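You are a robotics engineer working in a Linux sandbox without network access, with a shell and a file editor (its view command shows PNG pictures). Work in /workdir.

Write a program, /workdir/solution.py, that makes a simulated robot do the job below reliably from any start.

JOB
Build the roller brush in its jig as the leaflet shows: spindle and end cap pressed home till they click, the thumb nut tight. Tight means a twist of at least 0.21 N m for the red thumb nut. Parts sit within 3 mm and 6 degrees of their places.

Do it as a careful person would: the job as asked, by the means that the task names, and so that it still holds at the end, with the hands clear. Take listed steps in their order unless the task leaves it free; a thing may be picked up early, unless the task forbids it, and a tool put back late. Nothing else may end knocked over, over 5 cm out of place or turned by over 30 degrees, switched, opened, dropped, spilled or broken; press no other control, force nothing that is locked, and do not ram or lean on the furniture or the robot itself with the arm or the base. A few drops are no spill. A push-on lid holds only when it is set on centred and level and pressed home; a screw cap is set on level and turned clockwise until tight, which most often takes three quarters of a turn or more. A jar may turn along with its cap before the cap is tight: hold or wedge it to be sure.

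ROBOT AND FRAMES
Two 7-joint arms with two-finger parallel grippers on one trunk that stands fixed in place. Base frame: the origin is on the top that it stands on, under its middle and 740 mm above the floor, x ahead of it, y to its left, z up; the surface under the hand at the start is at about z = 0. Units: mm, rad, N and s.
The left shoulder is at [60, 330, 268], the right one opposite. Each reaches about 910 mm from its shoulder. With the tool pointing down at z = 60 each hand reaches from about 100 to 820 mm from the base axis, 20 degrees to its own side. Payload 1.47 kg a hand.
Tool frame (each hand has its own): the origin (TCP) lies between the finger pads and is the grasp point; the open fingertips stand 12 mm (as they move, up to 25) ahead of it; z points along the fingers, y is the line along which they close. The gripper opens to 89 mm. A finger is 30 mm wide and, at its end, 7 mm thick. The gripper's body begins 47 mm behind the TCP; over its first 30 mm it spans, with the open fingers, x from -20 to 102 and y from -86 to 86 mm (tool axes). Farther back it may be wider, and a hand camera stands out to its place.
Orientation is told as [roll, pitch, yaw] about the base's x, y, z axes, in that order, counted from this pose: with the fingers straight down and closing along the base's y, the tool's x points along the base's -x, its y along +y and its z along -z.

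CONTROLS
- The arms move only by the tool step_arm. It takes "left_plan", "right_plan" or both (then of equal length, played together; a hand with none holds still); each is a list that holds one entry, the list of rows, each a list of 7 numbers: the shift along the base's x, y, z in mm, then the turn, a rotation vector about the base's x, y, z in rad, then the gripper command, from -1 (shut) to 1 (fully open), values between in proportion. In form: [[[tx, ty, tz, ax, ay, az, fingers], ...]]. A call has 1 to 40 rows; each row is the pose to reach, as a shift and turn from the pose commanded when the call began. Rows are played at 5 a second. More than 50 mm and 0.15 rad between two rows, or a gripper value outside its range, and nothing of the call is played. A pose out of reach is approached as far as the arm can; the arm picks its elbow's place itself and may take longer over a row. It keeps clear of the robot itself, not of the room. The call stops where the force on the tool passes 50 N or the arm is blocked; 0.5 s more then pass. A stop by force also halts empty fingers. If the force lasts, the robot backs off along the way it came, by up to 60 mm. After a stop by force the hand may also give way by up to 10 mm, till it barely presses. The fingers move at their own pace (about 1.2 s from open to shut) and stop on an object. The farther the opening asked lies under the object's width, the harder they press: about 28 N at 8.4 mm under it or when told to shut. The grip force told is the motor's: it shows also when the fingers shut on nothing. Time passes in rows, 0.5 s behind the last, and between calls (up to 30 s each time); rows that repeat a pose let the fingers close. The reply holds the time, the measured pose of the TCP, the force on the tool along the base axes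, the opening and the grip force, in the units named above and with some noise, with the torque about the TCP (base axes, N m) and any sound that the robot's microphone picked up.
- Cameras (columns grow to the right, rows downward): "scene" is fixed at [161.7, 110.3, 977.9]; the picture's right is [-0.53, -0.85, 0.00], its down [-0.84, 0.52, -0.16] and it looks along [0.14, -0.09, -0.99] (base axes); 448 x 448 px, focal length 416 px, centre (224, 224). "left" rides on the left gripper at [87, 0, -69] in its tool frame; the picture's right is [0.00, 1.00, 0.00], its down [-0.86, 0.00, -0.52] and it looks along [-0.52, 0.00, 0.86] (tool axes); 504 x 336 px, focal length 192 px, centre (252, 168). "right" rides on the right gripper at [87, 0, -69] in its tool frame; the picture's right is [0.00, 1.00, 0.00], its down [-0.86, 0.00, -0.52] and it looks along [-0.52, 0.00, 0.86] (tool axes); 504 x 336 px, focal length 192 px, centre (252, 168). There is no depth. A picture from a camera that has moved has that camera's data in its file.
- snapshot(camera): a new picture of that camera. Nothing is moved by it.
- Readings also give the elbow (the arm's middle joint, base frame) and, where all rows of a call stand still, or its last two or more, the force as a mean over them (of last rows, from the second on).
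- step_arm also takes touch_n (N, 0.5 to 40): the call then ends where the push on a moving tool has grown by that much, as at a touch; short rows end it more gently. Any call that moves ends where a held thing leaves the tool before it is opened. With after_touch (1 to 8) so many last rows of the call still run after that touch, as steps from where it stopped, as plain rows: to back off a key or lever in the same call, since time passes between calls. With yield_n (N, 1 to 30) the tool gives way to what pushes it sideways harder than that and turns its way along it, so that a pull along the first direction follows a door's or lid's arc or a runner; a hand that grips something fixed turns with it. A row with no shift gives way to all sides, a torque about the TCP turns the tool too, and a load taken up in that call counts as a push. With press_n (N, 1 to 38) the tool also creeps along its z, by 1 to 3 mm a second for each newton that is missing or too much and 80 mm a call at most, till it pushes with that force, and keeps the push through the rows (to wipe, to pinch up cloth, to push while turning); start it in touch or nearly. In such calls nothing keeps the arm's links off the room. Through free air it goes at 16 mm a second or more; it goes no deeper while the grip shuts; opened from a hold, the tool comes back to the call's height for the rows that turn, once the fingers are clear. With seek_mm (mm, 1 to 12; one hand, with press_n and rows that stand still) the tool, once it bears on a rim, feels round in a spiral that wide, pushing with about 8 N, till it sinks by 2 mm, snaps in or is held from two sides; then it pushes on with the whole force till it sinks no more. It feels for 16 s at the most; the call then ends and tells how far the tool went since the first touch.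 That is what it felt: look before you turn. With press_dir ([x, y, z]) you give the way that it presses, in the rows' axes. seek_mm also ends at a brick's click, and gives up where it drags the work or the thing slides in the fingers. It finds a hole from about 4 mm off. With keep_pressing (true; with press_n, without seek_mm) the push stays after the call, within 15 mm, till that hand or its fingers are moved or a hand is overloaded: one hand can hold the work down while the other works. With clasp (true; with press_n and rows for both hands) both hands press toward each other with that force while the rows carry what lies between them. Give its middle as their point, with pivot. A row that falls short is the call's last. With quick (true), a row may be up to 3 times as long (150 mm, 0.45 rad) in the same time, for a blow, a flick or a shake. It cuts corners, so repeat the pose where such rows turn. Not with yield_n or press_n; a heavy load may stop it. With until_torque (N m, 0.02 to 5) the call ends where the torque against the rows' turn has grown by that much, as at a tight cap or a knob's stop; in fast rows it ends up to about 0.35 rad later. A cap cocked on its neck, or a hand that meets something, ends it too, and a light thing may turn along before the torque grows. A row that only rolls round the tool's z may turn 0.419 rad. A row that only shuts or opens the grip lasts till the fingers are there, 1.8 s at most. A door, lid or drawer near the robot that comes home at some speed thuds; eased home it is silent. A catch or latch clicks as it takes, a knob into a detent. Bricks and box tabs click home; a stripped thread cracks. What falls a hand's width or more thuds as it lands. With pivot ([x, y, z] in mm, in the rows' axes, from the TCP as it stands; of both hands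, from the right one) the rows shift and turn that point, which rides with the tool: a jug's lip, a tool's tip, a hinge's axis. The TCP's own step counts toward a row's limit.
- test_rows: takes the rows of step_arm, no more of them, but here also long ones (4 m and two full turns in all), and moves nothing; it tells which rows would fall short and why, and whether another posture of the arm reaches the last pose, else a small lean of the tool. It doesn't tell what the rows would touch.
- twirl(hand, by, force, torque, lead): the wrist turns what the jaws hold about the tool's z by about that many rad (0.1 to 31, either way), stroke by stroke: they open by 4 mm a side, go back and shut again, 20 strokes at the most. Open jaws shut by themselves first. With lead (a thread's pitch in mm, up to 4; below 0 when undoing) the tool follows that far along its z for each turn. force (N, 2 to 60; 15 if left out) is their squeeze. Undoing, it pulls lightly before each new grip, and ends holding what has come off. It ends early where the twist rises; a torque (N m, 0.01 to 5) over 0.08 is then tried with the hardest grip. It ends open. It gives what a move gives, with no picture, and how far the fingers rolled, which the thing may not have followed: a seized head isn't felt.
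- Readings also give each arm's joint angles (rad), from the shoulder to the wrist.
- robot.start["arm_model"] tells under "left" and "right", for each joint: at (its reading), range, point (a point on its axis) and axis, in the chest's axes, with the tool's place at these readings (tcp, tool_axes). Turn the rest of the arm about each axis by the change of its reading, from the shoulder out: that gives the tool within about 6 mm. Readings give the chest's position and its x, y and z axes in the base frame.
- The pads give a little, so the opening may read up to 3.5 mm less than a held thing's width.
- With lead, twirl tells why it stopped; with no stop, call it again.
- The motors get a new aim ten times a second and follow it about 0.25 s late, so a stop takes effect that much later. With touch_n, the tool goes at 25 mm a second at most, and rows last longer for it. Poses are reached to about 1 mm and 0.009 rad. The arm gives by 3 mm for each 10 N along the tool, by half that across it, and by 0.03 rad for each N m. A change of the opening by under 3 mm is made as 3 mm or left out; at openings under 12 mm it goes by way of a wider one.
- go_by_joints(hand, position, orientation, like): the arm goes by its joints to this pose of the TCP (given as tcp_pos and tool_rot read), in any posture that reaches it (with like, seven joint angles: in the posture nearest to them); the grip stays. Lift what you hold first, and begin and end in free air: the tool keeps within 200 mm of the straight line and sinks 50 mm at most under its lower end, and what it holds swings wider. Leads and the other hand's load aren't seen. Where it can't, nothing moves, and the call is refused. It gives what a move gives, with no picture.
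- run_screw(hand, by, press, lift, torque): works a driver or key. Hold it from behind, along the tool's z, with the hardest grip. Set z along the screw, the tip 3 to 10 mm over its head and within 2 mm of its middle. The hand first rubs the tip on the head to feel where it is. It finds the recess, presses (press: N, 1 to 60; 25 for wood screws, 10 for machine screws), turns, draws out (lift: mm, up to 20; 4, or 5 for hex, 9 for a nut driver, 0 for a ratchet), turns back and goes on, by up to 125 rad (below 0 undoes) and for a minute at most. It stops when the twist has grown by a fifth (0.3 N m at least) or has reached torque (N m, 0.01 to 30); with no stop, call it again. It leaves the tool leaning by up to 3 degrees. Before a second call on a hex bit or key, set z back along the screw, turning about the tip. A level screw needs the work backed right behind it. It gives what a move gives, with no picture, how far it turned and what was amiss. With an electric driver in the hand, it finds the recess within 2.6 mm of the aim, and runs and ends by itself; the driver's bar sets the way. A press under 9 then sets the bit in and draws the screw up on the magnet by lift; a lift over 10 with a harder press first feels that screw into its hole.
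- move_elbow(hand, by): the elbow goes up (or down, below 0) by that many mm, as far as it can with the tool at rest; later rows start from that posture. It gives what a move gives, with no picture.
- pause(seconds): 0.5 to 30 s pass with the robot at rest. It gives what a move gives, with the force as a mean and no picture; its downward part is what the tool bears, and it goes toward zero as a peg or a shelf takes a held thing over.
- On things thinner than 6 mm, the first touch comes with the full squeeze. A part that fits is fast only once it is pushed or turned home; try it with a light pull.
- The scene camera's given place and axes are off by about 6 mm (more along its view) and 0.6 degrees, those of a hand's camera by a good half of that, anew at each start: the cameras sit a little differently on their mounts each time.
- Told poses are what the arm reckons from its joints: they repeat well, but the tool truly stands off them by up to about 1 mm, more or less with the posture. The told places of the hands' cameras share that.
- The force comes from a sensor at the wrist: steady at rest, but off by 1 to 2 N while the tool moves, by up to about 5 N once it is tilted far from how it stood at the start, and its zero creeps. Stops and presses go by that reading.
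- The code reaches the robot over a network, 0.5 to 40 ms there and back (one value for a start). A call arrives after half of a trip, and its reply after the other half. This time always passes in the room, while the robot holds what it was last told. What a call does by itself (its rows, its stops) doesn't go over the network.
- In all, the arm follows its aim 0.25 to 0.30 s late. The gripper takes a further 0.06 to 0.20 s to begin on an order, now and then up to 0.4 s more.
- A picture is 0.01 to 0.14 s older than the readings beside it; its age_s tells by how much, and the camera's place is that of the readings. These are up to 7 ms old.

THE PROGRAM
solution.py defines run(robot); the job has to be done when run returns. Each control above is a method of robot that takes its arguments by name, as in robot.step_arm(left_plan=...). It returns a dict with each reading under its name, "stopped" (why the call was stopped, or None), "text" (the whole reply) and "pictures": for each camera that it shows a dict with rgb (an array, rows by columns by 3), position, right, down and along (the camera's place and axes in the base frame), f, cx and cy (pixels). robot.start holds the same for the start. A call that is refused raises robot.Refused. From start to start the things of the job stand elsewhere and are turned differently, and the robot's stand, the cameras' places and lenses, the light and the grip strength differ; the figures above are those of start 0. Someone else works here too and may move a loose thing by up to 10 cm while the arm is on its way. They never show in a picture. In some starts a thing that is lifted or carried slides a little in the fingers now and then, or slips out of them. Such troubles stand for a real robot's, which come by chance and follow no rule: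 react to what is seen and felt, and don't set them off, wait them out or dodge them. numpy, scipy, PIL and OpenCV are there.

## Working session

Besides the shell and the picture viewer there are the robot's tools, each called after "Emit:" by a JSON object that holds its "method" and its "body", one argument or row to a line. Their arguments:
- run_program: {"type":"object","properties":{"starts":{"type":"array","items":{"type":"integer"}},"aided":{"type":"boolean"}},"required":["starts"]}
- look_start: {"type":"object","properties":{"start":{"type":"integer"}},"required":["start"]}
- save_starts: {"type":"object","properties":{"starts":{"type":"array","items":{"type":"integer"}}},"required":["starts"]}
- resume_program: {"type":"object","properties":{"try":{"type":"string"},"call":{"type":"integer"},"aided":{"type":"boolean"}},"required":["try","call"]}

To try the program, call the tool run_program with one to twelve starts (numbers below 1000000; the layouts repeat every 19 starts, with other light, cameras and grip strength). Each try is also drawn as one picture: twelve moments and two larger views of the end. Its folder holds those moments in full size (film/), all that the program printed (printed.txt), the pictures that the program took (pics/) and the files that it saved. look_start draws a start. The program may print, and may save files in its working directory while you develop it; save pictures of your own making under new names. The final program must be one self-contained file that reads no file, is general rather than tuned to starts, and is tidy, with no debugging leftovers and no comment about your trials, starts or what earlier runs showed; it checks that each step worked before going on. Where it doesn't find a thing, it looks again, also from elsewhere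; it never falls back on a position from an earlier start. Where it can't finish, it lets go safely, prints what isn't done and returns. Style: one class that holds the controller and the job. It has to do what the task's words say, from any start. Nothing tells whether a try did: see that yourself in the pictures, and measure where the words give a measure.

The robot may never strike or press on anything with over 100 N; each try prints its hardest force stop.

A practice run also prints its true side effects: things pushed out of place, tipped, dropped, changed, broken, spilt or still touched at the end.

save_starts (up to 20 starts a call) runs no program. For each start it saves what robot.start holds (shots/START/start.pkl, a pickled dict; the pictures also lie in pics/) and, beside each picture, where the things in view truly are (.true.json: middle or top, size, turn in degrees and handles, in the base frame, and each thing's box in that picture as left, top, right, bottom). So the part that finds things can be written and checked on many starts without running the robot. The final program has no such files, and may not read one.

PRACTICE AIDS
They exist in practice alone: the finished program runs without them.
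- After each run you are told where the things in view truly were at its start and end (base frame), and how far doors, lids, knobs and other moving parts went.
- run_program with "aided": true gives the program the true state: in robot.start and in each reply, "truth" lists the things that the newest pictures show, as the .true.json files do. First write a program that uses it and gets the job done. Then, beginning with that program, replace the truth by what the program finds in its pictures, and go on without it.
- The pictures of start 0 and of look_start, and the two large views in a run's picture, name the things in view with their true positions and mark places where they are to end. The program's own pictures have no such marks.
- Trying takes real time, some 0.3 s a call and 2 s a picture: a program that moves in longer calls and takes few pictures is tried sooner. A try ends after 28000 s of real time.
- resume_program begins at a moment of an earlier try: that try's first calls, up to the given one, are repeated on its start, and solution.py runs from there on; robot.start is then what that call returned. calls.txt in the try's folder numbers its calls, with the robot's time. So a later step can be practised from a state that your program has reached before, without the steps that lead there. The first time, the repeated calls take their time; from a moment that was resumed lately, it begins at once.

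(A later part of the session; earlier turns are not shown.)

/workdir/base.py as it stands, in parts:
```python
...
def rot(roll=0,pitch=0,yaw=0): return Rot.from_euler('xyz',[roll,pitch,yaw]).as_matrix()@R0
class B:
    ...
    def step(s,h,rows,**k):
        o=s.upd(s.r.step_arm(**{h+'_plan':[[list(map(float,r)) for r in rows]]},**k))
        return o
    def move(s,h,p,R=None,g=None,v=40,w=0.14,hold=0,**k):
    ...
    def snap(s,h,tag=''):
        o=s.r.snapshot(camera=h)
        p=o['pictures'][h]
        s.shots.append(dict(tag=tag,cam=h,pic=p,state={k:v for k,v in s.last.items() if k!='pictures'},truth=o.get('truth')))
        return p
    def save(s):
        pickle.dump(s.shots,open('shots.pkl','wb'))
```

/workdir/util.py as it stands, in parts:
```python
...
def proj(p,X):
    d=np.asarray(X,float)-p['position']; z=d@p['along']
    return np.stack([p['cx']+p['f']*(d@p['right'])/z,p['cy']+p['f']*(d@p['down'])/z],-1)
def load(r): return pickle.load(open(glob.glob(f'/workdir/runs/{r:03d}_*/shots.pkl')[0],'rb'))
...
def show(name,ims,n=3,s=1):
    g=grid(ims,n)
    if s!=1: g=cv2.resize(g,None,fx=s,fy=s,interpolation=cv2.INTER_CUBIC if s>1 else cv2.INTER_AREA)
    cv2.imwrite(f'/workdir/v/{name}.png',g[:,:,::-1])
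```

```bash
cd /workdir; cat runs/004_start0/printed.txt; python3 -c "
from util import *
S=load(4)
show('a',[s['pic']['rgb'][::-1,::-1] for s in S[14:]],4,1)
for s in S: print(s['tag'],s['state']['right_tcp_pos'],s['state']['right_tool_rot'],s['state']['right_joint angles'])
"
```

```text
{'stopped': None, 'text': 'right hand would fall short: row 2, 3 (row 2: the arm is stretched; short by 569.0 mm and 0.0 rad; another posture of the arm reaches the last pose)', 'right hand would fall short': 'row 2, 3 (row 2: the arm is stretched; short by 569.0 mm and 0.0 rad; another posture of the arm reaches the last pose)', 'truth': [{'name': 'guard disc', 'centre': [509.0, 32.0, 4.0], 'size': [54.0, 54.0, 8.0], 'yaw': -91.0, 'tilt': 0, 'foot_top_z': [0.0, 8.0]}, {'name': 'green bristle ring', 'centre': [210.0, -161.0, 10.0], 'size': [52.0, 53.0, 20.0], 'yaw': 121.0, 'tilt': 0, 'foot_top_z': [0.0, 20.0]}, {'name': 'brush spacer', 'centre': [122.0, 50.0, 5.0], 'size': [30.0, 30.0, 10.0], 'yaw': 31.0, 'tilt': 0, 'foot_top_z': [0.0, 10.0]}, {'name': 'blue bristle ring', 'centre': [432.0, -10.0, 10.0], 'size': [52.0, 53.0, 20.0], 'yaw': 158.0, 'tilt': 0, 'foot_top_z': [0.0, 20.0]}, {'name': 'brush spacer', 'centre': [225.0, -298.0, 5.0], 'size': [30.0, 30.0, 10.0], 'yaw': 105.0, 'tilt': 0, 'foot_top_z': [0.0, 10.0]}, {'name': 'orange fin ring', 'centre': [118.0, 208.0, 10.0], 'size': [52.0, 53.0, 20.0], 'yaw': -170.0, 'tilt': 0, 'foot_top_z': [0.0, 20.0]}, {'name': 'brush spacer', 'centre': [267.0, 118.0, 5.0], 'size': [30.0, 30.0, 10.0], 'yaw': -105.0, 'tilt': 0, 'foot_top_z': [0.0, 10.0]}, {'name': 'blue bristle ring', 'centre': [427.0, 127.0, 10.0], 'size': [52.0, 53.0, 20.0], 'yaw': 174.0, 'tilt': 0, 'foot_top_z': [0.0, 20.0]}, {'name': 'brush spacer', 'centre': [510.0, -108.0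, 5.0], 'size': [30.0, 30.0, 10.0], 'yaw': -174.0, 'tilt': 0, 'foot_top_z': [0.0, 10.0]}, {'name': 'green bristle ring', 'centre': [320.0, 285.0, 10.0], 'size': [52.0, 53.0, 20.0], 'yaw': 32.0, 'tilt': 0, 'foot_top_z': [0.0, 20.0]}, {'name': 'guard disc', 'centre': [274.0, 17.0, 4.0], 'size': [54.0, 54.0, 8.0], 'yaw': 4.0, 'tilt': 0, 'foot_top_z': [0.0, 8.0]}, {'name': 'ball bearing', 'centre': [381.0, -149.0, 40.0], 'size': [22.0, 22.0, 7.0], 'yaw': -103.0, 'tilt': 0, 'foot_top_z': [36.0, 43.0]}, {'name': 'brush spindle', 'centre': [367.0, -207.0, 112.0], 'size': [24.0, 24.0, 212.0], 'yaw': -103.0, 'tilt': 0, 'foot_top_z': [6.0, 218.0]}, {'name': 'red thumb nut', 'centre': [270.0, -84.0, 6.0], 'size': [28.0, 28.0, 12.0], 'yaw': 127.0, 'tilt': 0, 'foot_top_z': [0.0, 12.0]}, {'name': 'black end cap', 'centre': [131.0, -209.0, 10.0], 'size': [32.0, 32.0, 19.0], 'yaw': 51.0, 'tilt': 0, 'foot_top_z': [0.0, 19.0]}, {'name': 'spindle block', 'centre': [373.0, -183.0, 21.0], 'size': [120.0, 70.0, 41.0], 'yaw': -103.0, 'tilt': 0, 'foot_top_z': [0.0, 41.0]}], 'pictures': {}}
cal [427.1, 126.7, 45.6] [0.0, 0.0, -0.002] [0.874, 0.614, 0.021, 1.733, -0.017, 0.794, -2.236]
cal [487.2, 127.0, 59.5] [0.0, 0.0, -0.002] [0.824, 0.714, -0.007, 1.517, 0.005, 0.913, -2.325]
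cal [466.6, 177.3, 90.6] [0.005, -0.004, 0.003] [0.885, 0.752, 0.014, 1.356, -0.01, 1.025, -2.246]
cal [467.3, 76.8, 89.6] [-0.002, 0.002, 0.005] [0.806, 0.51, -0.024, 1.763, 0.016, 0.873, -2.372]
cal [448.5, 105.5, 60.2] [-0.004, -0.002, -0.805] [0.958, 0.586, -0.133, 1.738, 0.098, 0.826, -1.557]
cal [426.5, 126.7, 49.7] [0.005, -0.002, -1.566] [1.136, 0.623, -0.279, 1.735, 0.216, 0.812, -0.817]
cal [427.1, 57.4, 79.8] [-0.002, 0.003, -1.575] [1.098, 0.419, -0.307, 1.963, 0.18, 0.784, -0.881]
cal [427.2, 127.0, 59.9] [0.0, -0.499, -1.569] [1.194, 0.998, -0.351, 1.061, 0.003, 1.524, -0.637]
cal [406.7, 103.8, 60.7] [0.0, -0.002, -2.298] [1.288, 0.545, -0.435, 1.868, 0.309, 0.798, -0.152]
cal [426.7, 127.6, 49.7] [-0.002, 0.0, -3.141] [1.372, 0.696, -0.567, 1.714, 0.469, 0.871, 0.6]
cal [357.0, 126.8, 79.9] [-0.002, 0.0, -3.141] [1.541, 0.515, -0.604, 1.904, 0.387, 0.84, 0.733]
cal [427.3, 127.4, 60.1] [0.0, -0.499, -3.133] [0.995, 0.941, -0.391, 1.171, 0.618, 1.524, 0.508]
cal [407.4, 149.6, 60.5] [-0.002, -0.004, 2.277] [1.538, 0.759, -0.737, 1.67, 0.607, 0.951, 1.438]
cal [426.8, 137.6, 59.5] [0.0, 0.003, 1.588] [1.562, 0.82, -0.834, 1.646, 0.696, 1.0, 2.046]
jig [400.4, 30.2, 69.5] [-0.004, 0.0, -0.002] [1.159, 0.337, -0.354, 2.128, 0.175, 0.707, -2.449]
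jig [440.2, 9.3, 70.0] [0.005, -0.003, -0.002] [1.07, 0.374, -0.354, 2.077, 0.195, 0.717, -2.55]
jig [369.9, 10.4, 50.3] [-0.002, 0.0, 0.004] [1.201, 0.286, -0.363, 2.274, 0.175, 0.609, -2.438]
sp [280.3, -100.1, 300.5] [0.013, -0.901, -0.906] [1.239, -0.229, 0.091, 2.227, -0.67, 1.738, -0.826]
sp [339.7, -172.6, 239.0] [0.0, -0.895, -0.904] [1.126, -0.323, -0.045, 2.496, -0.813, 1.482, -0.853]
sp [366.6, -207.4, 240.5] [0.004, -0.904, -0.908] [1.103, -0.384, -0.143, 2.55, -0.909, 1.436, -0.902]
sp [368.3, -206.1, 240.6] [0.005, 0.0, -0.894] [1.126, -0.614, -0.627, 2.449, -0.367, 1.229, -1.529]
sp [384.0, -230.9, 199.1] [-0.005, 0.002, -0.902] [1.122, -0.565, -0.747, 2.506, -0.417, 1.114, -1.585]
hand [400.0, -30.7, 200.0] [0.0, -0.003, -0.003] [1.311, -0.031, -0.583, 2.155, -0.024, 1.009, -2.396]
hand [400.7, -28.8, 200.4] [0.0, 0.002, -1.564] [1.227, -0.023, -0.501, 2.149, -0.012, 1.014, -0.845]
hand [399.9, -30.5, 199.7] [0.0, 0.0, 3.138] [1.147, -0.026, -0.422, 2.152, -0.012, 1.014, 0.735]
```

View /workdir/v/a.png

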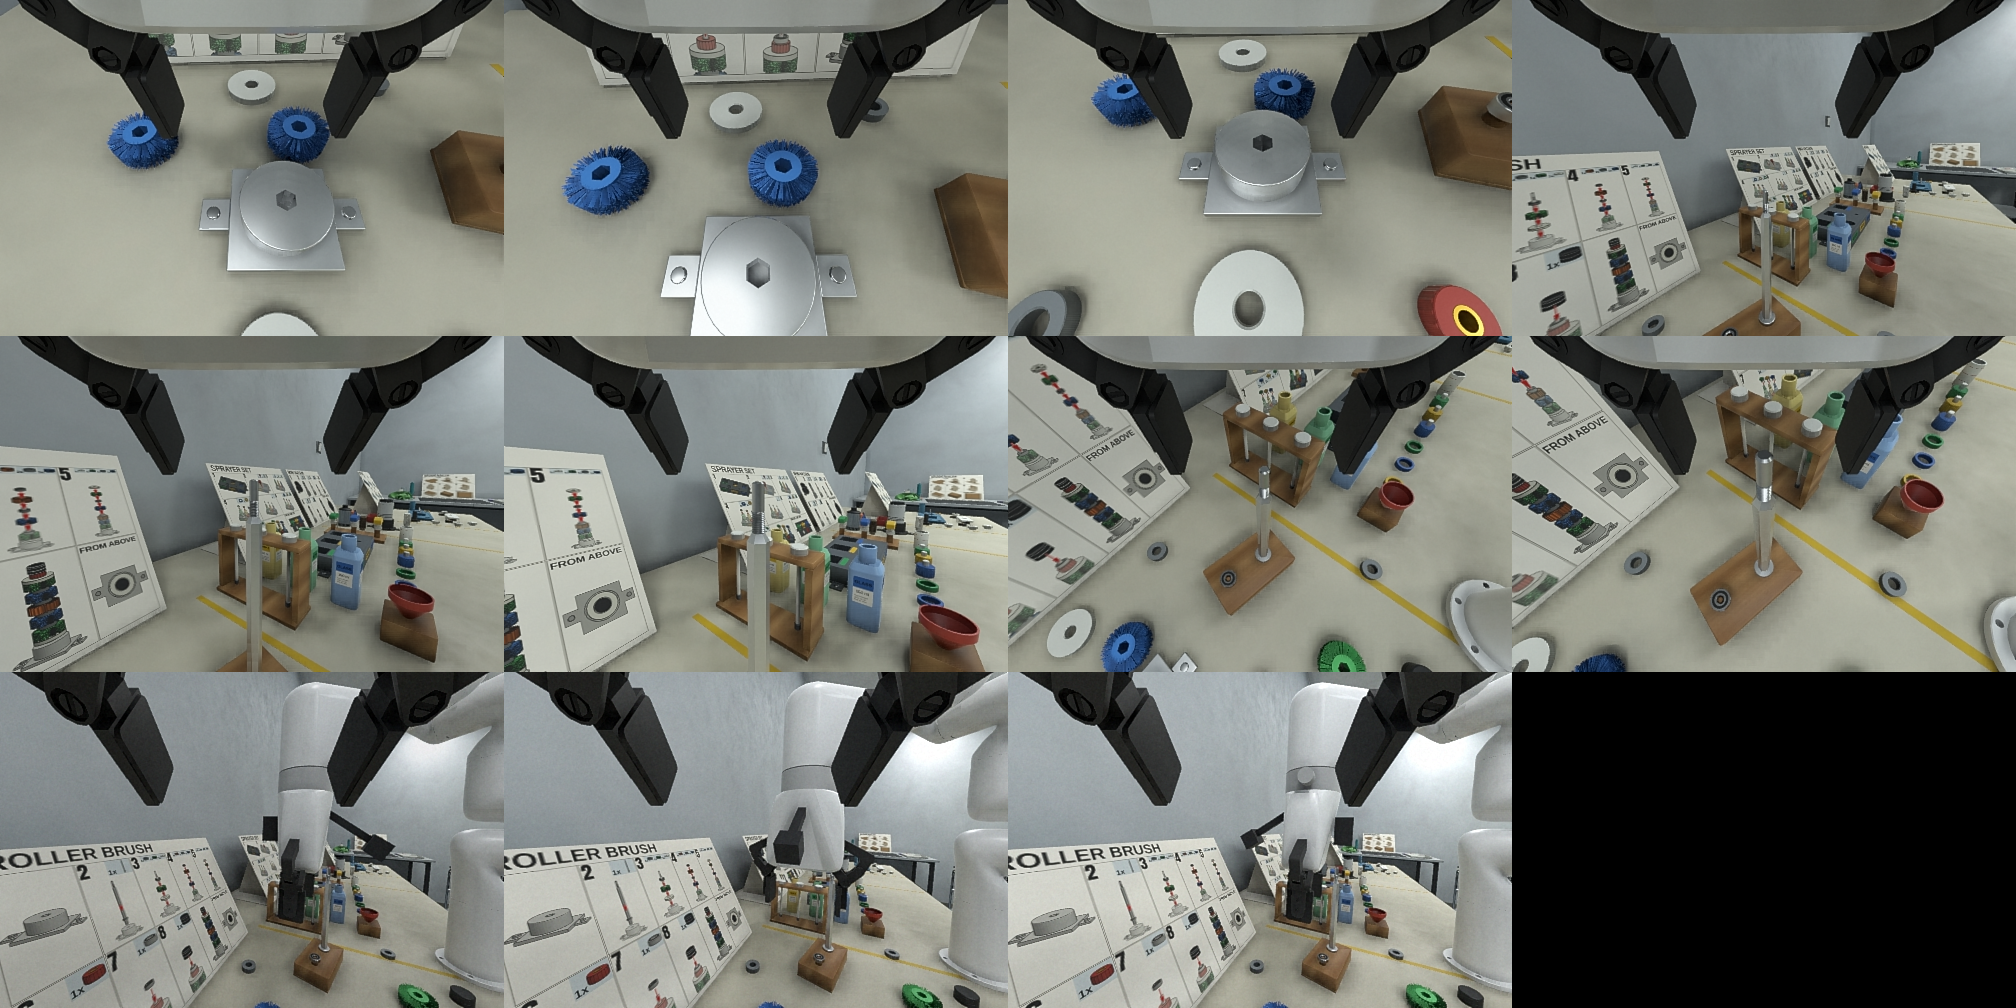

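```bash
cd /workdir; cat >> util.py <<'E'
def ortho(p,c,a,b,wa,wb,res=0.25):
    """resample picture on the plane through c spanned by a (right), b (down)"""
    u,v=np.meshgrid(np.arange(-wa,wa,res),np.arange(-wb,wb,res))
    X=np.asarray(c,float)+u[...,None]*np.asarray(a,float)+v[...,None]*np.asarray(b,float)
    q=proj(p,X).astype(np.float32)
    return cv2.remap(p['rgb'],q[...,0]-0.5,q[...,1]-0.5,cv2.INTER_CUBIC)
E
python3 -c "
from util import *
S=load(4);S2=load(2)
ims=[]
for p in (S[18]['pic'],S[19]['pic'],S[21]['pic'],S2[12]['pic'],S2[14]['pic']):
    a=p['right'].copy();a[2]=0;a/=np.linalg.norm(a)
    im=ortho(p,[367,-207,190],a,[0,0,-1],20,40,0.125)
    for z in range(160,230,10):
        y=int((230-z)/0.125); cv2.line(im,(0,y),(40,y),(255,0,0),1); cv2.putText(im,str(z),(0,y),0,0.5,(255,0,0))
    ims.append(im)
ims2=[]
for p,c in ((S2[15]['pic'],[367,-207,45]),(S2[15]['pic'],[381,-149,45]),(S2[14]['pic'],[381,-149,45]),(S2[9]['pic'],[358,10,25]),(S2[15]['pic'],[358,10,25])):
    a=np.cross(np.array(c)-p['position'],[0,0,1]);a/=np.linalg.norm(a)
    im=ortho(p,c,a,[0,0,-1],20,30,0.125)
    for z in range(0,80,10):
        y=int((c[2]+30-z)/0.125); cv2.line(im,(0,y),(40,y),(255,0,0),1); cv2.putText(im,str(z),(0,y),0,0.5,(255,0,0))
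    ims2.append(im)
show('a',[np.hstack(ims),np.hstack(ims2)],1)
show('b',[ortho(s['pic'],[427,127,20],[0,-1,0],[-1,0,0],16,16,0.16) for s in S[:14]],7)
"
```

```text
(no output)
```

View /workdir/v/a.png

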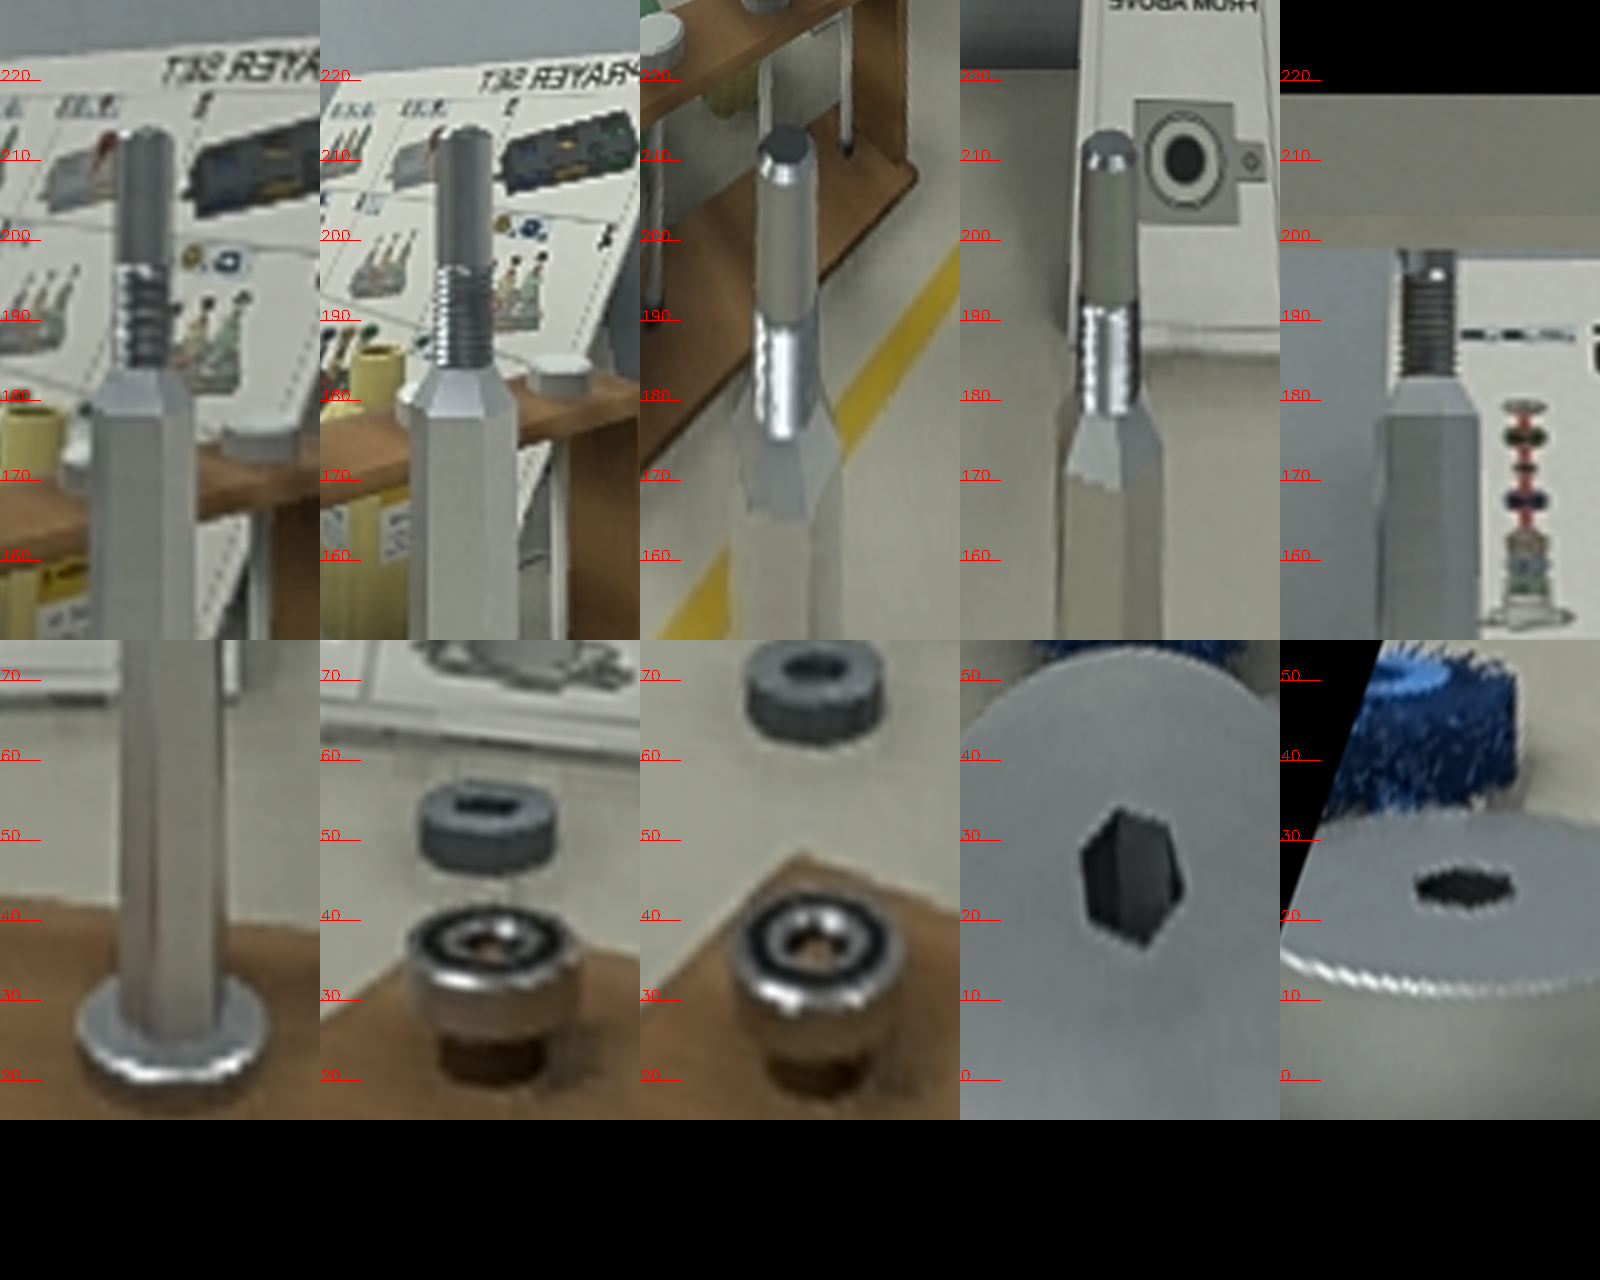

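View /workdir/v/b.png

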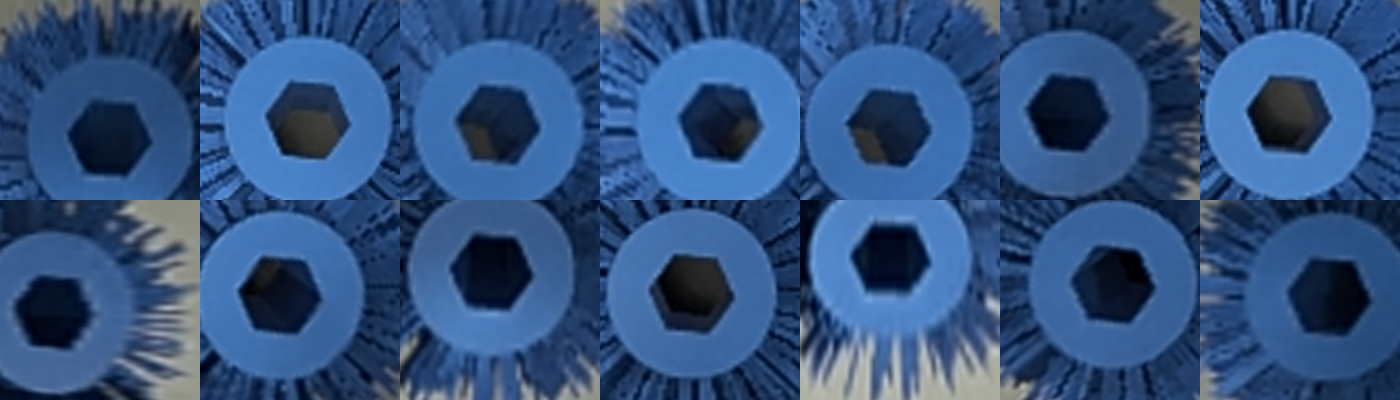

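```bash
cd /workdir; cat > cal1.py <<'E'
from util import *
from base import rot,Rot
from scipy.optimize import least_squares
from scipy import ndimage as ndi
def outline(sides,r,yaw,n=48):
    """points and outward normals of a circle (sides=0) or hexagon of inradius r; yaw = direction of a corner"""
    if not sides:
        a=np.arange(n)*2*np.pi/n; N=np.stack([np.cos(a),np.sin(a)],1); return r*N,N
    a=np.repeat(yaw+np.pi/6+np.arange(6)*np.pi/3,n//6); t=np.tile(np.linspace(-.42,.42,n//6),6)*r
    N=np.stack([np.cos(a),np.sin(a)],1); T=np.stack([-N[:,1],N[:,0]],1)
    return r*N+t[:,None]*T,N
def fit(p,c,r,sides,search=9,sign=1):
    res=0.25; W=r*1.2+search+3
    im=ortho(p,c,[1,0,0],[0,1,0],W,W,res).astype(np.float32)
    g=np.log(im.mean(2)+8)
    gx=ndi.gaussian_filter(g,2,order=(0,1))/res; gy=ndi.gaussian_filter(g,2,order=(1,0))/res
    k=int(r*1.2/res)+3; best=(-1e9,)
    for yaw in (np.radians(np.arange(0,60,6)) if sides else [0]):
        P,N=outline(sides,r,yaw,96); kx=np.zeros((2*k+1,2*k+1),np.float32); ky=kx.copy()
        ij=np.round(P/res).astype(int)+k
        np.add.at(kx,(ij[:,1],ij[:,0]),N[:,0]/96); np.add.at(ky,(ij[:,1],ij[:,0]),N[:,1]/96)
        s=sign*(cv2.matchTemplate(np.tanh(gx*4),kx,cv2.TM_CCORR)+cv2.matchTemplate(np.tanh(gy*4),ky,cv2.TM_CCORR))
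        _,m,_,l=cv2.minMaxLoc(s)
        if m>best[0]: best=(m,(np.array(l)+k)*res-W,yaw)
    m,xy,yaw=best; rr=r
    lin=im.mean(2)
    for it,reach in enumerate((1.5,1.2,1.0)):
        P,N=outline(sides,rr,yaw); t=np.arange(-reach-.5,reach+.51,0.1)
        Q=(xy+P)[:,None]+t[None,:,None]*N[:,None]
        prof=ndi.map_coordinates(lin,[(Q[...,1]+W)/res,(Q[...,0]+W)/res],order=1)
        d=np.maximum(sign*ndi.gaussian_filter1d(prof,2,axis=1,order=1),0)[:,5:-5]
        w=d.max(1); d=np.maximum(d-0.5*w[:,None],0)
        e=(d*t[5:-5]).sum(1)/(d.sum(1)+1e-9); w=np.minimum(w/np.median(w),1)
        A=np.column_stack([N,np.ones(len(N)),P[:,0]*N[:,1]-P[:,1]*N[:,0]])
        ww=w.copy()
        for _ in range(4):
            x=np.linalg.lstsq(A*ww[:,None],e*ww,rcond=1e-6)[0]; ww=w/np.sqrt(1+((e-A@x)/0.15)**2)
        xy=xy+x[:2]; rr+=x[2]; yaw+=x[3]
    return np.array([c[0]+xy[0],c[1]+xy[1],c[2]]),rr,yaw,m,np.median(abs(e-A@x))
def fix(p,Rt,x):
    q=dict(p); dR=Rt@Rot.from_rotvec(x[3:6]).as_matrix()@Rt.T
    q['position']=p['position']+Rt@x[:3]
    for k in ('right','down','along'): q[k]=dR@p[k]
    if len(x)>6: q['f']=p['f']*(1+x[6])
    return q
if __name__=='__main__':
    S=load(4); obs=[]
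    for s in S[:14]:
        p=s['pic']; Rt=rot(*s['state']['right_tool_rot'])
        C=np.stack([p['right'],p['down'],p['along']],1)
        c,r,yaw,m,e=fit(p,[427,127,20],6,6)
        print(c.round(2),round(r,2),round(np.degrees(yaw),1),round(m,2),round(e,3),(Rt.T@(p['position']-s['state']['right_tcp_pos'])).round(2),(Rt.T@p['along']).round(4))
        obs.append((p,Rt,proj(p,c)))
    for n in (6,7):
        f=lambda x:np.concatenate([proj(fix(p,Rt,x[3:]),x[:3])-uv for p,Rt,uv in obs])
        r=least_squares(f,[427,127,20]+[0]*n); print(r.x.round(4),r.fun.round(2).reshape(-1,2).T)
        x=r.x
    for s in S[:14]:
        q=fix(s['pic'],rot(*s['state']['right_tool_rot']),x[3:])
        c,r,yaw,m,e=fit(q,x[:3],6,6); print(c.round(2),round(r,2),round(np.degrees(yaw),1))
    np.save('cal0r.npy',x[3:])
E
python3 cal1.py
```

```text
[420.92 125.55  20.  ] 5.9 24.9 1.18 0.064 [ 86.8   -0.27 -69.2 ] [-5.167e-01 -6.000e-04  8.562e-01]
[423.8  125.82  20.  ] 5.99 23.8 1.18 0.024 [ 8.73e+01  3.00e-02 -6.93e+01] [-5.167e-01 -6.000e-04  8.562e-01]
[423.14 127.41  20.  ] 6.01 24.0 1.18 0.045 [ 87.33  -0.29 -68.85] [-5.17e-01  7.00e-04  8.56e-01]
[423.42 123.78  20.  ] 6.01 23.0 1.2 0.028 [ 86.94  -0.   -69.23] [-5.180e-01 -3.000e-04  8.554e-01]
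[422.59 128.84  20.  ] 5.97 24.3 1.17 0.049 [ 87.48  -0.65 -69.27] [-5.172e-01  6.000e-04  8.558e-01]
[424.92 132.22  20.  ] 5.9 23.9 1.21 0.053 [ 86.57  -0.54 -69.28] [-5.171e-01  5.000e-04  8.559e-01]
[424.79 128.85  20.  ] 6.01 23.9 1.21 0.04 [ 86.71  -0.7  -69.04] [-5.178e-01  3.000e-04  8.555e-01]
[425.1  134.53  20.  ] 5.61 24.1 1.15 0.061 [ 86.7   -0.4  -68.89] [-5.180e-01  3.000e-04  8.554e-01]
[427.81 130.25  20.  ] 5.95 24.5 1.22 0.044 [ 86.44  -0.34 -69.17] [-0.5168 -0.      0.8561]
[431.47 128.43  20.  ] 5.88 24.4 1.22 0.04 [ 86.1   -0.29 -69.1 ] [-5.174e-01  4.000e-04  8.557e-01]
[428.03 128.38  20.  ] 6.03 24.2 1.21 0.053 [ 86.2   -0.29 -69.1 ] [-5.173e-01  2.000e-04  8.558e-01]
[433.66 128.56  20.  ] 5.64 24.0 1.17 0.082 [ 86.35  -0.37 -68.93] [-5.167e-01  8.000e-04  8.562e-01]
[429.55 124.99  20.  ] 5.94 23.6 1.21 0.047 [ 86.37   0.29 -69.25] [-5.160e-01  7.000e-04  8.566e-01]
[427.54 122.44  20.  ] 5.92 24.3 1.2 0.04 [ 86.91   0.49 -69.24] [-5.154e-01 -7.000e-04  8.570e-01]
[ 4.261823e+02  1.269913e+02  1.966380e+01 -1.309500e+00  8.840000e-01
 -4.568300e+00 -3.000000e-03  2.000000e-04 -2.100000e-03] [[ 0.19 -0.08 -0.15  0.09  0.06 -0.11  0.23 -0.22 -0.5   0.13  0.17  0.31
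  -0.06 -0.09]
 [-0.22  0.01  0.2   0.02  0.24 -0.08 -0.04  0.03 -0.17 -0.03 -0.03 -0.02
   0.05  0.07]]
[ 4.261814e+02  1.269910e+02  1.964680e+01 -1.390100e+00  8.829000e-01
 -4.279300e+00 -3.000000e-03 -4.000000e-04 -2.100000e-03 -2.200000e-03] [[ 0.19 -0.08 -0.14  0.08  0.06 -0.12  0.23 -0.22 -0.5   0.13  0.18  0.32
  -0.06 -0.09]
 [-0.22  0.    0.21  0.02  0.25 -0.08 -0.05  0.03 -0.16 -0.03 -0.04 -0.02
   0.06  0.07]]
[426.38 126.86  19.65] 6.21 24.9
[426.18 127.04  19.65] 6.26 23.9
[426.02 127.12  19.65] 6.22 24.0
[426.17 126.93  19.65] 6.24 23.1
[426.03 127.1   19.65] 6.23 24.4
[426.26 126.92  19.65] 6.2 24.0
[426.03 126.96  19.65] 6.24 24.1
[426.33 127.03  19.65] 6.09 24.2
[426.35 126.69  19.65] 6.22 24.6
[426.15 127.08  19.65] 6.17 24.5
[426.16 127.1   19.65] 6.26 24.4
[426.15 127.2   19.65] 6.12 24.1
[426.18 126.94  19.65] 6.2 23.6
[426.12 126.93  19.65] 6.19 24.3
```

```bash
cd /workdir; cat > m1.py <<'E'
from cal1 import *
x=np.load('cal0r.npy')
S=load(4);S2=load(2)
F=lambda s:fix(s['pic'],rot(*s['state']['right_tool_rot']),x)
rs=[]
for s in (S[14],S[15],S[16],S2[9],S2[8]):
    p=F(s); c,r,yaw,m,e=fit(p,[360,10,28],6.2,6); rs.append(ray(p,*proj(p,c))); print(c.round(2),round(r,2),np.degrees(yaw).round(1),m,e)
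J=tri(rs);print('jig',J)
for s in (S[14],S[15],S[16]):
    p=F(s); c,r,yaw,m,e=fit(p,J,6.2,6);print(c.round(2),round(r,2),np.degrees(yaw).round(1))
def ruler(im,z1,res,step=5):
    im=im.copy()
    for z in range(0,240,step):
        y=int((z1-z)/res)
        if 0<y<im.shape[0]: cv2.line(im,(0,y),(70,y),(255,0,0),1); cv2.putText(im,str(z),(0,y),0,0.4,(255,0,0))
    return im
def side(p,c,w,h,res=0.125):
    a=np.cross(np.array(c)-p['position'],[0,0,1]);a/=np.linalg.norm(a)
    return ruler(ortho(p,c,a,[0,0,-1],w,h,res),c[2]+h,res)
def top(p,c,w,res=0.125):
    im=ortho(p,c,[0,-1,0],[-1,0,0],w,w,res).copy()
    for k in range(-50,51,5):
        u=int((w+k)/res); cv2.line(im,(u,int(w/res)-3),(u,int(w/res)+3),(255,0,0),1); cv2.line(im,(int(w/res)-3,u),(int(w/res)+3,u),(255,0,0),1)
    return im
r1=[side(F(S[19]),[366.5,-207,195],14,27),side(F(S[18]),[366.5,-207,195],14,27),side(F(S2[15]),[366.5,-207,35],18,27),side(F(S2[15]),[380.5,-149,35],18,27),top(F(S[14]),J,54,0.25)]
r2=[top(F(S2[16]),[269.5,-84,12],18),top(F(S2[9]),[273.5,17,8],36,0.25),top(F(S2[9]),[266.5,118,10],18),top(F(S2[17]),[209.5,-161,20],36,0.25),top(F(S[14]),[J[0],J[1],5],72,0.5)]
show('a',[np.hstack(r1),np.hstack(r2)],1)
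for p,c,r,sg in ((F(S2[16]),[269.5,-84,11.7],4.2,1),(F(S2[9]),[273.5,17,7.7],7,1),(F(S2[9]),[273.5,17,7.7],27,-1),(F(S2[9]),[266.5,118,9.7],7,1)):
    print([np.round(v,2) for v in fit(p,c,r,0,4,sg)])
E
python3 m1.py
```

```text
[360.12   9.43  28.  ] 6.22 -0.1 0.9040427207946777 0.050727224921608804
[359.81   9.89  28.  ] 6.2 -0.1 1.0387346744537354 0.0401558803660014
[360.61   9.74  28.  ] 6.13 0.9 1.1767131090164185 0.05072617053393563
[360.88   9.66  28.  ] 6.1 -0.1 1.1870672702789307 0.044983027998837105
[360.22   9.68  28.  ] 6.22 -0.4 0.9505857229232788 0.048029559373104866
jig [359.70782021   9.8228017   29.29449891]
[359.61   9.68  29.29] 6.15 -0.1
[359.75   9.89  29.29] 6.13 -0.1
[359.58   9.75  29.29] 6.04 0.8
[array([269.55, -84.32,  11.7 ]), np.float64(4.24), np.float64(0.0), np.float64(0.97), np.float64(0.08)]
[array([273.35,  16.81,   7.7 ]), np.float64(7.27), np.float64(-0.0), np.float64(1.13), np.float64(0.11)]
[array([273.49,  16.69,   7.7 ]), np.float64(26.85), np.float64(0.0), np.float64(0.82), np.float64(0.04)]
[array([265.82, 117.32,   9.7 ]), np.float64(7.35), np.float64(0.0), np.float64(1.0), np.float64(0.08)]
```

View /workdir/v/a.png

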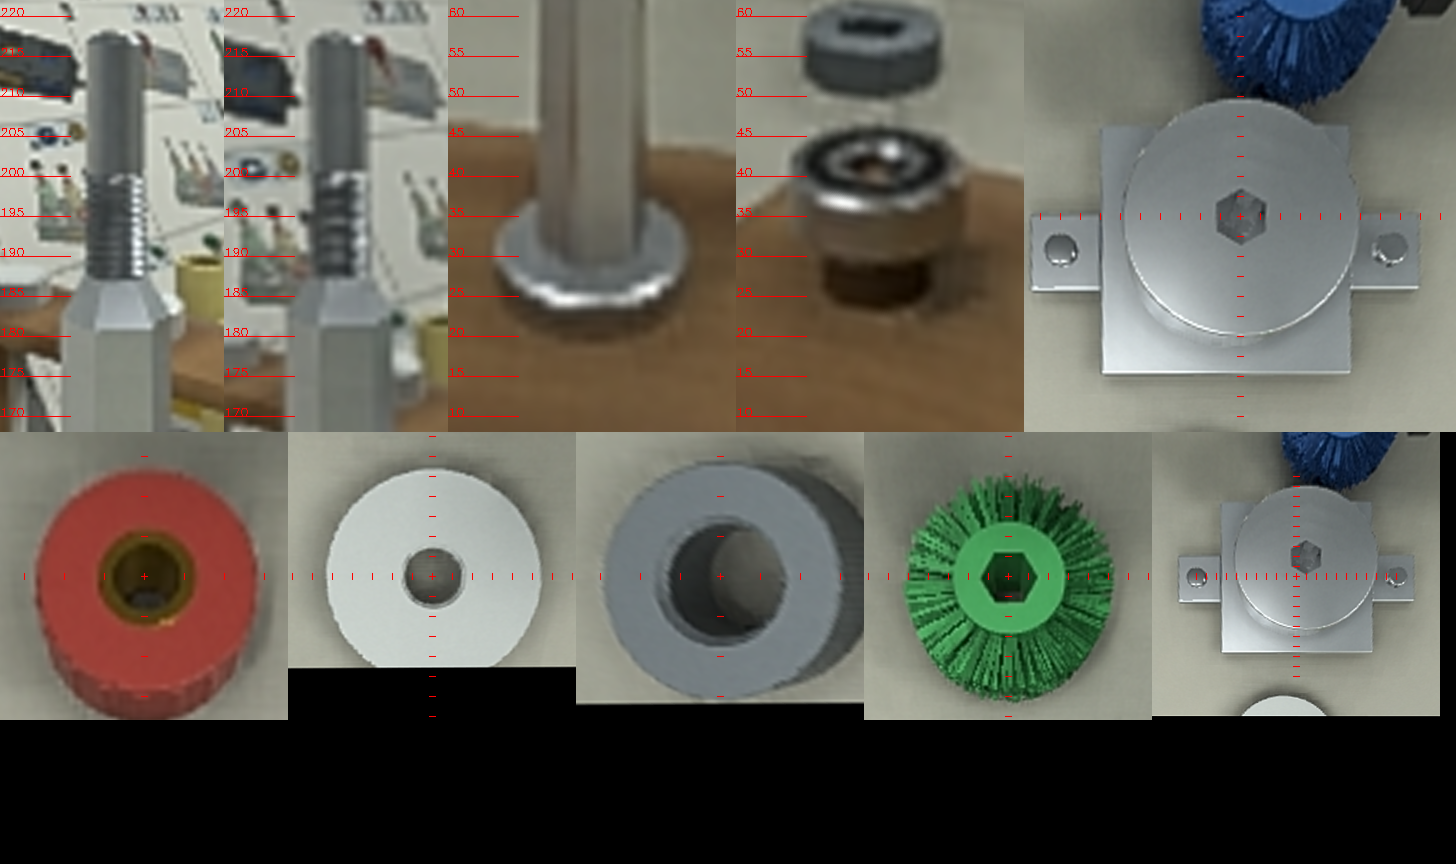

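```bash
cd /workdir; cat >> base.py <<'E'
    def rep(s,h,tag=''):
        o=s.last
        extra=[l for l in o['text'].split('\n') if not l.startswith(('left','right','chest','time_s'))]
        print(tag,o['time_s'],o[h+'_tcp_pos'],o[h+'_tool_rot'],'F',o[h+'_ft_force'],'T',o[h+'_torque'],'w',o[h+'_grip_width'],o[h+'_grasp_force'],'|'.join(extra))
    def fine(s,h,p,R=None,n=2):
        for i in range(n): s.move(h,p,R,hold=1)
    def grip(s,h,w):
        s.g[h]=max(-1,min(1,w/44.5-1)); s.step(h,[[0,0,0,0,0,0,s.g[h]]])
    def down(s,h,d,n=1,**k):
        return s.step(h,[[0,0,-d*(i+1)/n,0,0,0,s.g[h]] for i in range(n)],**k)
E
cat > e1.py <<'E'
def run(robot):
    b=B(robot)
    h='right'
    o=b.move('left',[300,450,330])
    o=robot.snapshot(camera='right'); print(list(o.keys()))
    b.move(h,[200,-30,300]); b.move(h,[200,-30,40],rot(0,0,-1.57))
    for w in (89,70,54,40,30,12,0):
        b.grip(h,w); b.move(h,[200,-30,32],rot(0,0,-1.57),hold=1)
        b.down(h,25,25,touch_n=2); b.rep(h,f'touch {w}')
        b.move(h,[200,-30,40])
    b.grip(h,40)
    b.move(h,[200,-30,280])
    R=rot(0,0,np.radians(-13.5))
    S=np.array([366.6,-207.2])
    b.move(h,[*S,280],R); b.fine(h,[*S,240],R); b.rep(h); b.snap(h,'above')
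    b.move(h,[*S,178],R,v=20); b.fine(h,[*S,178],R);b.rep(h)
    b.grip(h,0); b.rep(h,'grip'); b.snap(h,'held')
    b.move(h,[*S,208],v=5); b.rep(h,'lift')
    b.move(h,[*S,250]); b.rep(h,'lift'); b.snap(h,'held')
    J=np.array([359.7,9.8])
    b.move(h,[*J,250],rot());  b.fine(h,[*J,208],rot()); b.rep(h); b.snap(h,'over')
    b.move('left',[380,200,200],rot(0,-0.8,-1.3),hold=2);b.snap('left','side')
    b.down(h,30,30,touch_n=4); b.rep(h,'touch'); b.snap('left','side')
    b.save()
E
cat base.py e1.py > solution.py
```

```text
(no output)
```

Emit:
{"method": "run_program", "body": {
  "starts": [0],
  "aided": true
}}

```text
start 0: the program ran to its end; ended at 80 s after 54 calls; force stops 0; side effects: rb spindle is still touched; picture: runs/005_start0/film.png
truly, at the start (base frame, mm): guard disc middle [509.0, 32.0, 4.0], turned -91.0 degrees; green bristle ring middle [210.0, -161.0, 10.0], turned 121.0 degrees; brush spacer middle [122.0, 50.0, 5.0], turned 31.0 degrees; blue bristle ring middle [432.0, -10.0, 10.0], turned 158.0 degrees; brush spacer middle [225.0, -298.0, 5.0], turned 105.0 degrees; orange fin ring middle [118.0, 208.0, 10.0], turned -170.0 degrees; brush spacer middle [267.0, 118.0, 5.0], turned -105.0 degrees; blue bristle ring middle [427.0, 127.0, 10.0], turned 174.0 degrees; brush spacer middle [510.0, -108.0, 5.0], turned -174.0 degrees; green bristle ring middle [320.0, 285.0, 10.0], turned 32.0 degrees; guard disc middle [274.0, 17.0, 4.0], turned 4.0 degrees; ball bearing middle [381.0, -149.0, 40.0], turned -103.0 degrees; brush spindle middle [367.0, -207.0, 112.0], turned -103.0 degrees; red thumb nut middle [270.0, -84.0, 6.0], turned 127.0 degrees; black end cap middle [131.0, -209.0, 10.0], turned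 51.0 degrees; spindle block middle [373.0, -183.0, 21.0], turned -103.0 degrees
truly, at the end (base frame, mm): guard disc middle [509.0, 32.0, 4.0], turned -91.0 degrees; green bristle ring middle [210.0, -161.0, 10.0], turned 121.0 degrees; brush spacer middle [122.0, 50.0, 5.0], turned 31.0 degrees; blue bristle ring middle [432.0, -10.0, 10.0], turned 158.0 degrees; brush spacer middle [225.0, -298.0, 5.0], turned 105.0 degrees; orange fin ring middle [118.0, 208.0, 10.0], turned -170.0 degrees; brush spacer middle [267.0, 118.0, 5.0], turned -105.0 degrees; blue bristle ring middle [427.0, 127.0, 10.0], turned 174.0 degrees; brush spacer middle [510.0, -108.0, 5.0], turned -174.0 degrees; green bristle ring middle [320.0, 285.0, 10.0], turned 32.0 degrees; guard disc middle [274.0, 17.0, 4.0], turned 4.0 degrees; ball bearing middle [381.0, -149.0, 40.0], turned -104.0 degrees; brush spindle middle [360.0, 10.0, 115.0], turned -90.0 degrees; red thumb nut middle [270.0, -84.0, 6.0], turned 127.0 degrees; black end cap middle [131.0, -209.0, 10.0], turned 51.0 degrees; spindle block middle [372.0, -183.0, 21.0], turned -104.0 degrees
0.0, 0.002, -1.571] F [0.2, 0.1, 0.6] T [0.0, 0.01, 0.01] w 70.1 0.1 stopped in row 16 (right hand): the force on the tool changed by as much as was asked; the commanded pose now lies on the row's line, as far along as the tool got
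touch 54 26.4 [199.8, -29.5, 22.1] [0.0, 0.002, -1.571] F [0.3, 0.0, 0.7] T [-0.01, 0.01, 0.01] w 54.0 0.0 stopped in row 12 (right hand): the force on the tool changed by as much as was asked; the commanded pose now lies on the row's line, as far along as the tool got
touch 40 31.8 [200.0, -30.1, 24.2] [-0.004, -0.003, -1.569] F [-0.3, -0.4, 1.2] T [0.02, -0.03, 0.01] w 40.1 0.0 stopped in row 10 (right hand): the force on the tool changed by as much as was asked; the commanded pose now lies on the row's line, as far along as the tool got
touch 30 36.9 [200.3, -29.7, 24.9] [0.0, 0.003, -1.569] F [0.1, 0.2, 0.3] T [-0.01, -0.01, 0.01] w 30.0 0.0 stopped in row 9 (right hand): the force on the tool changed by as much as was asked; the commanded pose now lies on the row's line, as far along as the tool got
touch 12 42.3 [200.2, -30.2, 25.1] [-0.003, -0.004, -1.569] F [0.1, 0.1, 0.4] T [0.0, -0.02, 0.0] w 12.0 0.2 stopped in row 9 (right hand): the force on the tool changed by as much as was asked; the commanded pose now lies on the row's line, as far along as the tool got
touch 0 47.8 [200.9, -29.8, 24.3] [0.0, 0.004, -1.569] F [0.0, -0.2, 0.4] T [-0.01, -0.01, 0.01] w 0.0 22.4 stopped in row 11 (right hand): the force on the tool changed by as much as was asked; the commanded pose now lies on the row's line, as far along as the tool got
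 56.7 [366.4, -207.4, 239.7] [0.003, 0.0, -0.234] F [0.0, 0.0, 0.2] T [0.0, -0.01, 0.01] w 40.1 0.0 
 60.0 [366.5, -207.0, 178.1] [-0.005, 0.002, -0.236] F [0.0, 0.0, 0.3] T [0.0, -0.02, 0.01] w 40.1 0.0 
grip 61.5 [367.5, -207.8, 178.1] [-0.003, 0.002, -0.236] F [0.2, 0.4, 0.1] T [0.01, -0.04, 0.01] w 12.0 27.7 
lift 63.3 [365.9, -206.6, 208.3] [-0.003, 0.002, -0.234] F [-0.2, 0.1, -0.9] T [-0.01, -0.04, 0.01] w 12.0 27.5 
lift 64.2 [366.7, -207.4, 249.8] [-0.003, 0.002, -0.234] F [0.0, 0.0, -0.7] T [0.0, -0.02, 0.01] w 12.0 27.9 
 69.8 [360.0, 10.4, 208.3] [-0.002, 0.0, 0.002] F [0.0, -0.1, -0.7] T [0.02, -0.01, 0.0] w 12.0 28.0 
touch 79.6 [359.8, 10.4, 181.3] [-0.002, 0.0, 0.002] F [0.0, -0.1, 0.6] T [-0.03, -0.02, 0.01] w 12.0 28.0 stopped in row 30 (right hand): the force on the tool changed by as much as was asked; the commanded pose now lies on the row's line, as far along as the tool got
```

```bash
cd /workdir; cat runs/005_start0/printed.txt; tail -3 runs/005_start0/calls.txt; python3 -c "
from util import *
S=load(5)
show('a',[s['pic']['rgb'][::-1,::-1] for s in S],3,1.2)
"
```

```text
['stopped', 'text', 'taken', 'truth', 'pictures']
touch 89 14.0 [199.7, -29.9, 12.1] [-0.002, 0.0, -1.571] F [0.2, 0.1, 0.5] T [-0.01, 0.0, 0.02] w 88.8 0.0 stopped in row 23 (right hand): the force on the tool changed by as much as was asked; the commanded pose now lies on the row's line, as far along as the tool got
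touch 70 20.5 [200.4, -29.6, 18.6] [0.0, 0.002, -1.571] F [0.2, 0.1, 0.6] T [0.0, 0.01, 0.01] w 70.1 0.1 stopped in row 16 (right hand): the force on the tool changed by as much as was asked; the commanded pose now lies on the row's line, as far along as the tool got
touch 54 26.4 [199.8, -29.5, 22.1] [0.0, 0.002, -1.571] F [0.3, 0.0, 0.7] T [-0.01, 0.01, 0.01] w 54.0 0.0 stopped in row 12 (right hand): the force on the tool changed by as much as was asked; the commanded pose now lies on the row's line, as far along as the tool got
touch 40 31.8 [200.0, -30.1, 24.2] [-0.004, -0.003, -1.569] F [-0.3, -0.4, 1.2] T [0.02, -0.03, 0.01] w 40.1 0.0 stopped in row 10 (right hand): the force on the tool changed by as much as was asked; the commanded pose now lies on the row's line, as far along as the tool got
touch 30 36.9 [200.3, -29.7, 24.9] [0.0, 0.003, -1.569] F [0.1, 0.2, 0.3] T [-0.01, -0.01, 0.01] w 30.0 0.0 stopped in row 9 (right hand): the force on the tool changed by as much as was asked; the commanded pose now lies on the row's line, as far along as the tool got
touch 12 42.3 [200.2, -30.2, 25.1] [-0.003, -0.004, -1.569] F [0.1, 0.1, 0.4] T [0.0, -0.02, 0.0] w 12.0 0.2 stopped in row 9 (right hand): the force on the tool changed by as much as was asked; the commanded pose now lies on the row's line, as far along as the tool got
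touch 0 47.8 [200.9, -29.8, 24.3] [0.0, 0.004, -1.569] F [0.0, -0.2, 0.4] T [-0.01, -0.01, 0.01] w 0.0 22.4 stopped in row 11 (right hand): the force on the tool changed by as much as was asked; the commanded pose now lies on the row's line, as far along as the tool got
 56.7 [366.4, -207.4, 239.7] [0.003, 0.0, -0.234] F [0.0, 0.0, 0.2] T [0.0, -0.01, 0.01] w 40.1 0.0 
 60.0 [366.5, -207.0, 178.1] [-0.005, 0.002, -0.236] F [0.0, 0.0, 0.3] T [0.0, -0.02, 0.01] w 40.1 0.0 
grip 61.5 [367.5, -207.8, 178.1] [-0.003, 0.002, -0.236] F [0.2, 0.4, 0.1] T [0.01, -0.04, 0.01] w 12.0 27.7 
lift 63.3 [365.9, -206.6, 208.3] [-0.003, 0.002, -0.234] F [-0.2, 0.1, -0.9] T [-0.01, -0.04, 0.01] w 12.0 27.5 
lift 64.2 [366.7, -207.4, 249.8] [-0.003, 0.002, -0.234] F [0.0, 0.0, -0.7] T [0.0, -0.02, 0.01] w 12.0 27.9 
 69.8 [360.0, 10.4, 208.3] [-0.002, 0.0, 0.002] F [0.0, -0.1, -0.7] T [0.02, -0.01, 0.0] w 12.0 28.0 
touch 79.6 [359.8, 10.4, 181.3] [-0.002, 0.0, 0.002] F [0.0, -0.1, 0.6] T [-0.03, -0.02, 0.01] w 12.0 28.0 stopped in row 30 (right hand): the force on the tool changed by as much as was asked; the commanded pose now lies on the row's line, as far along as the tool got
52 72.9 s snapshot
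53 79.6 s step_arm
54 79.6 s snapshot
```

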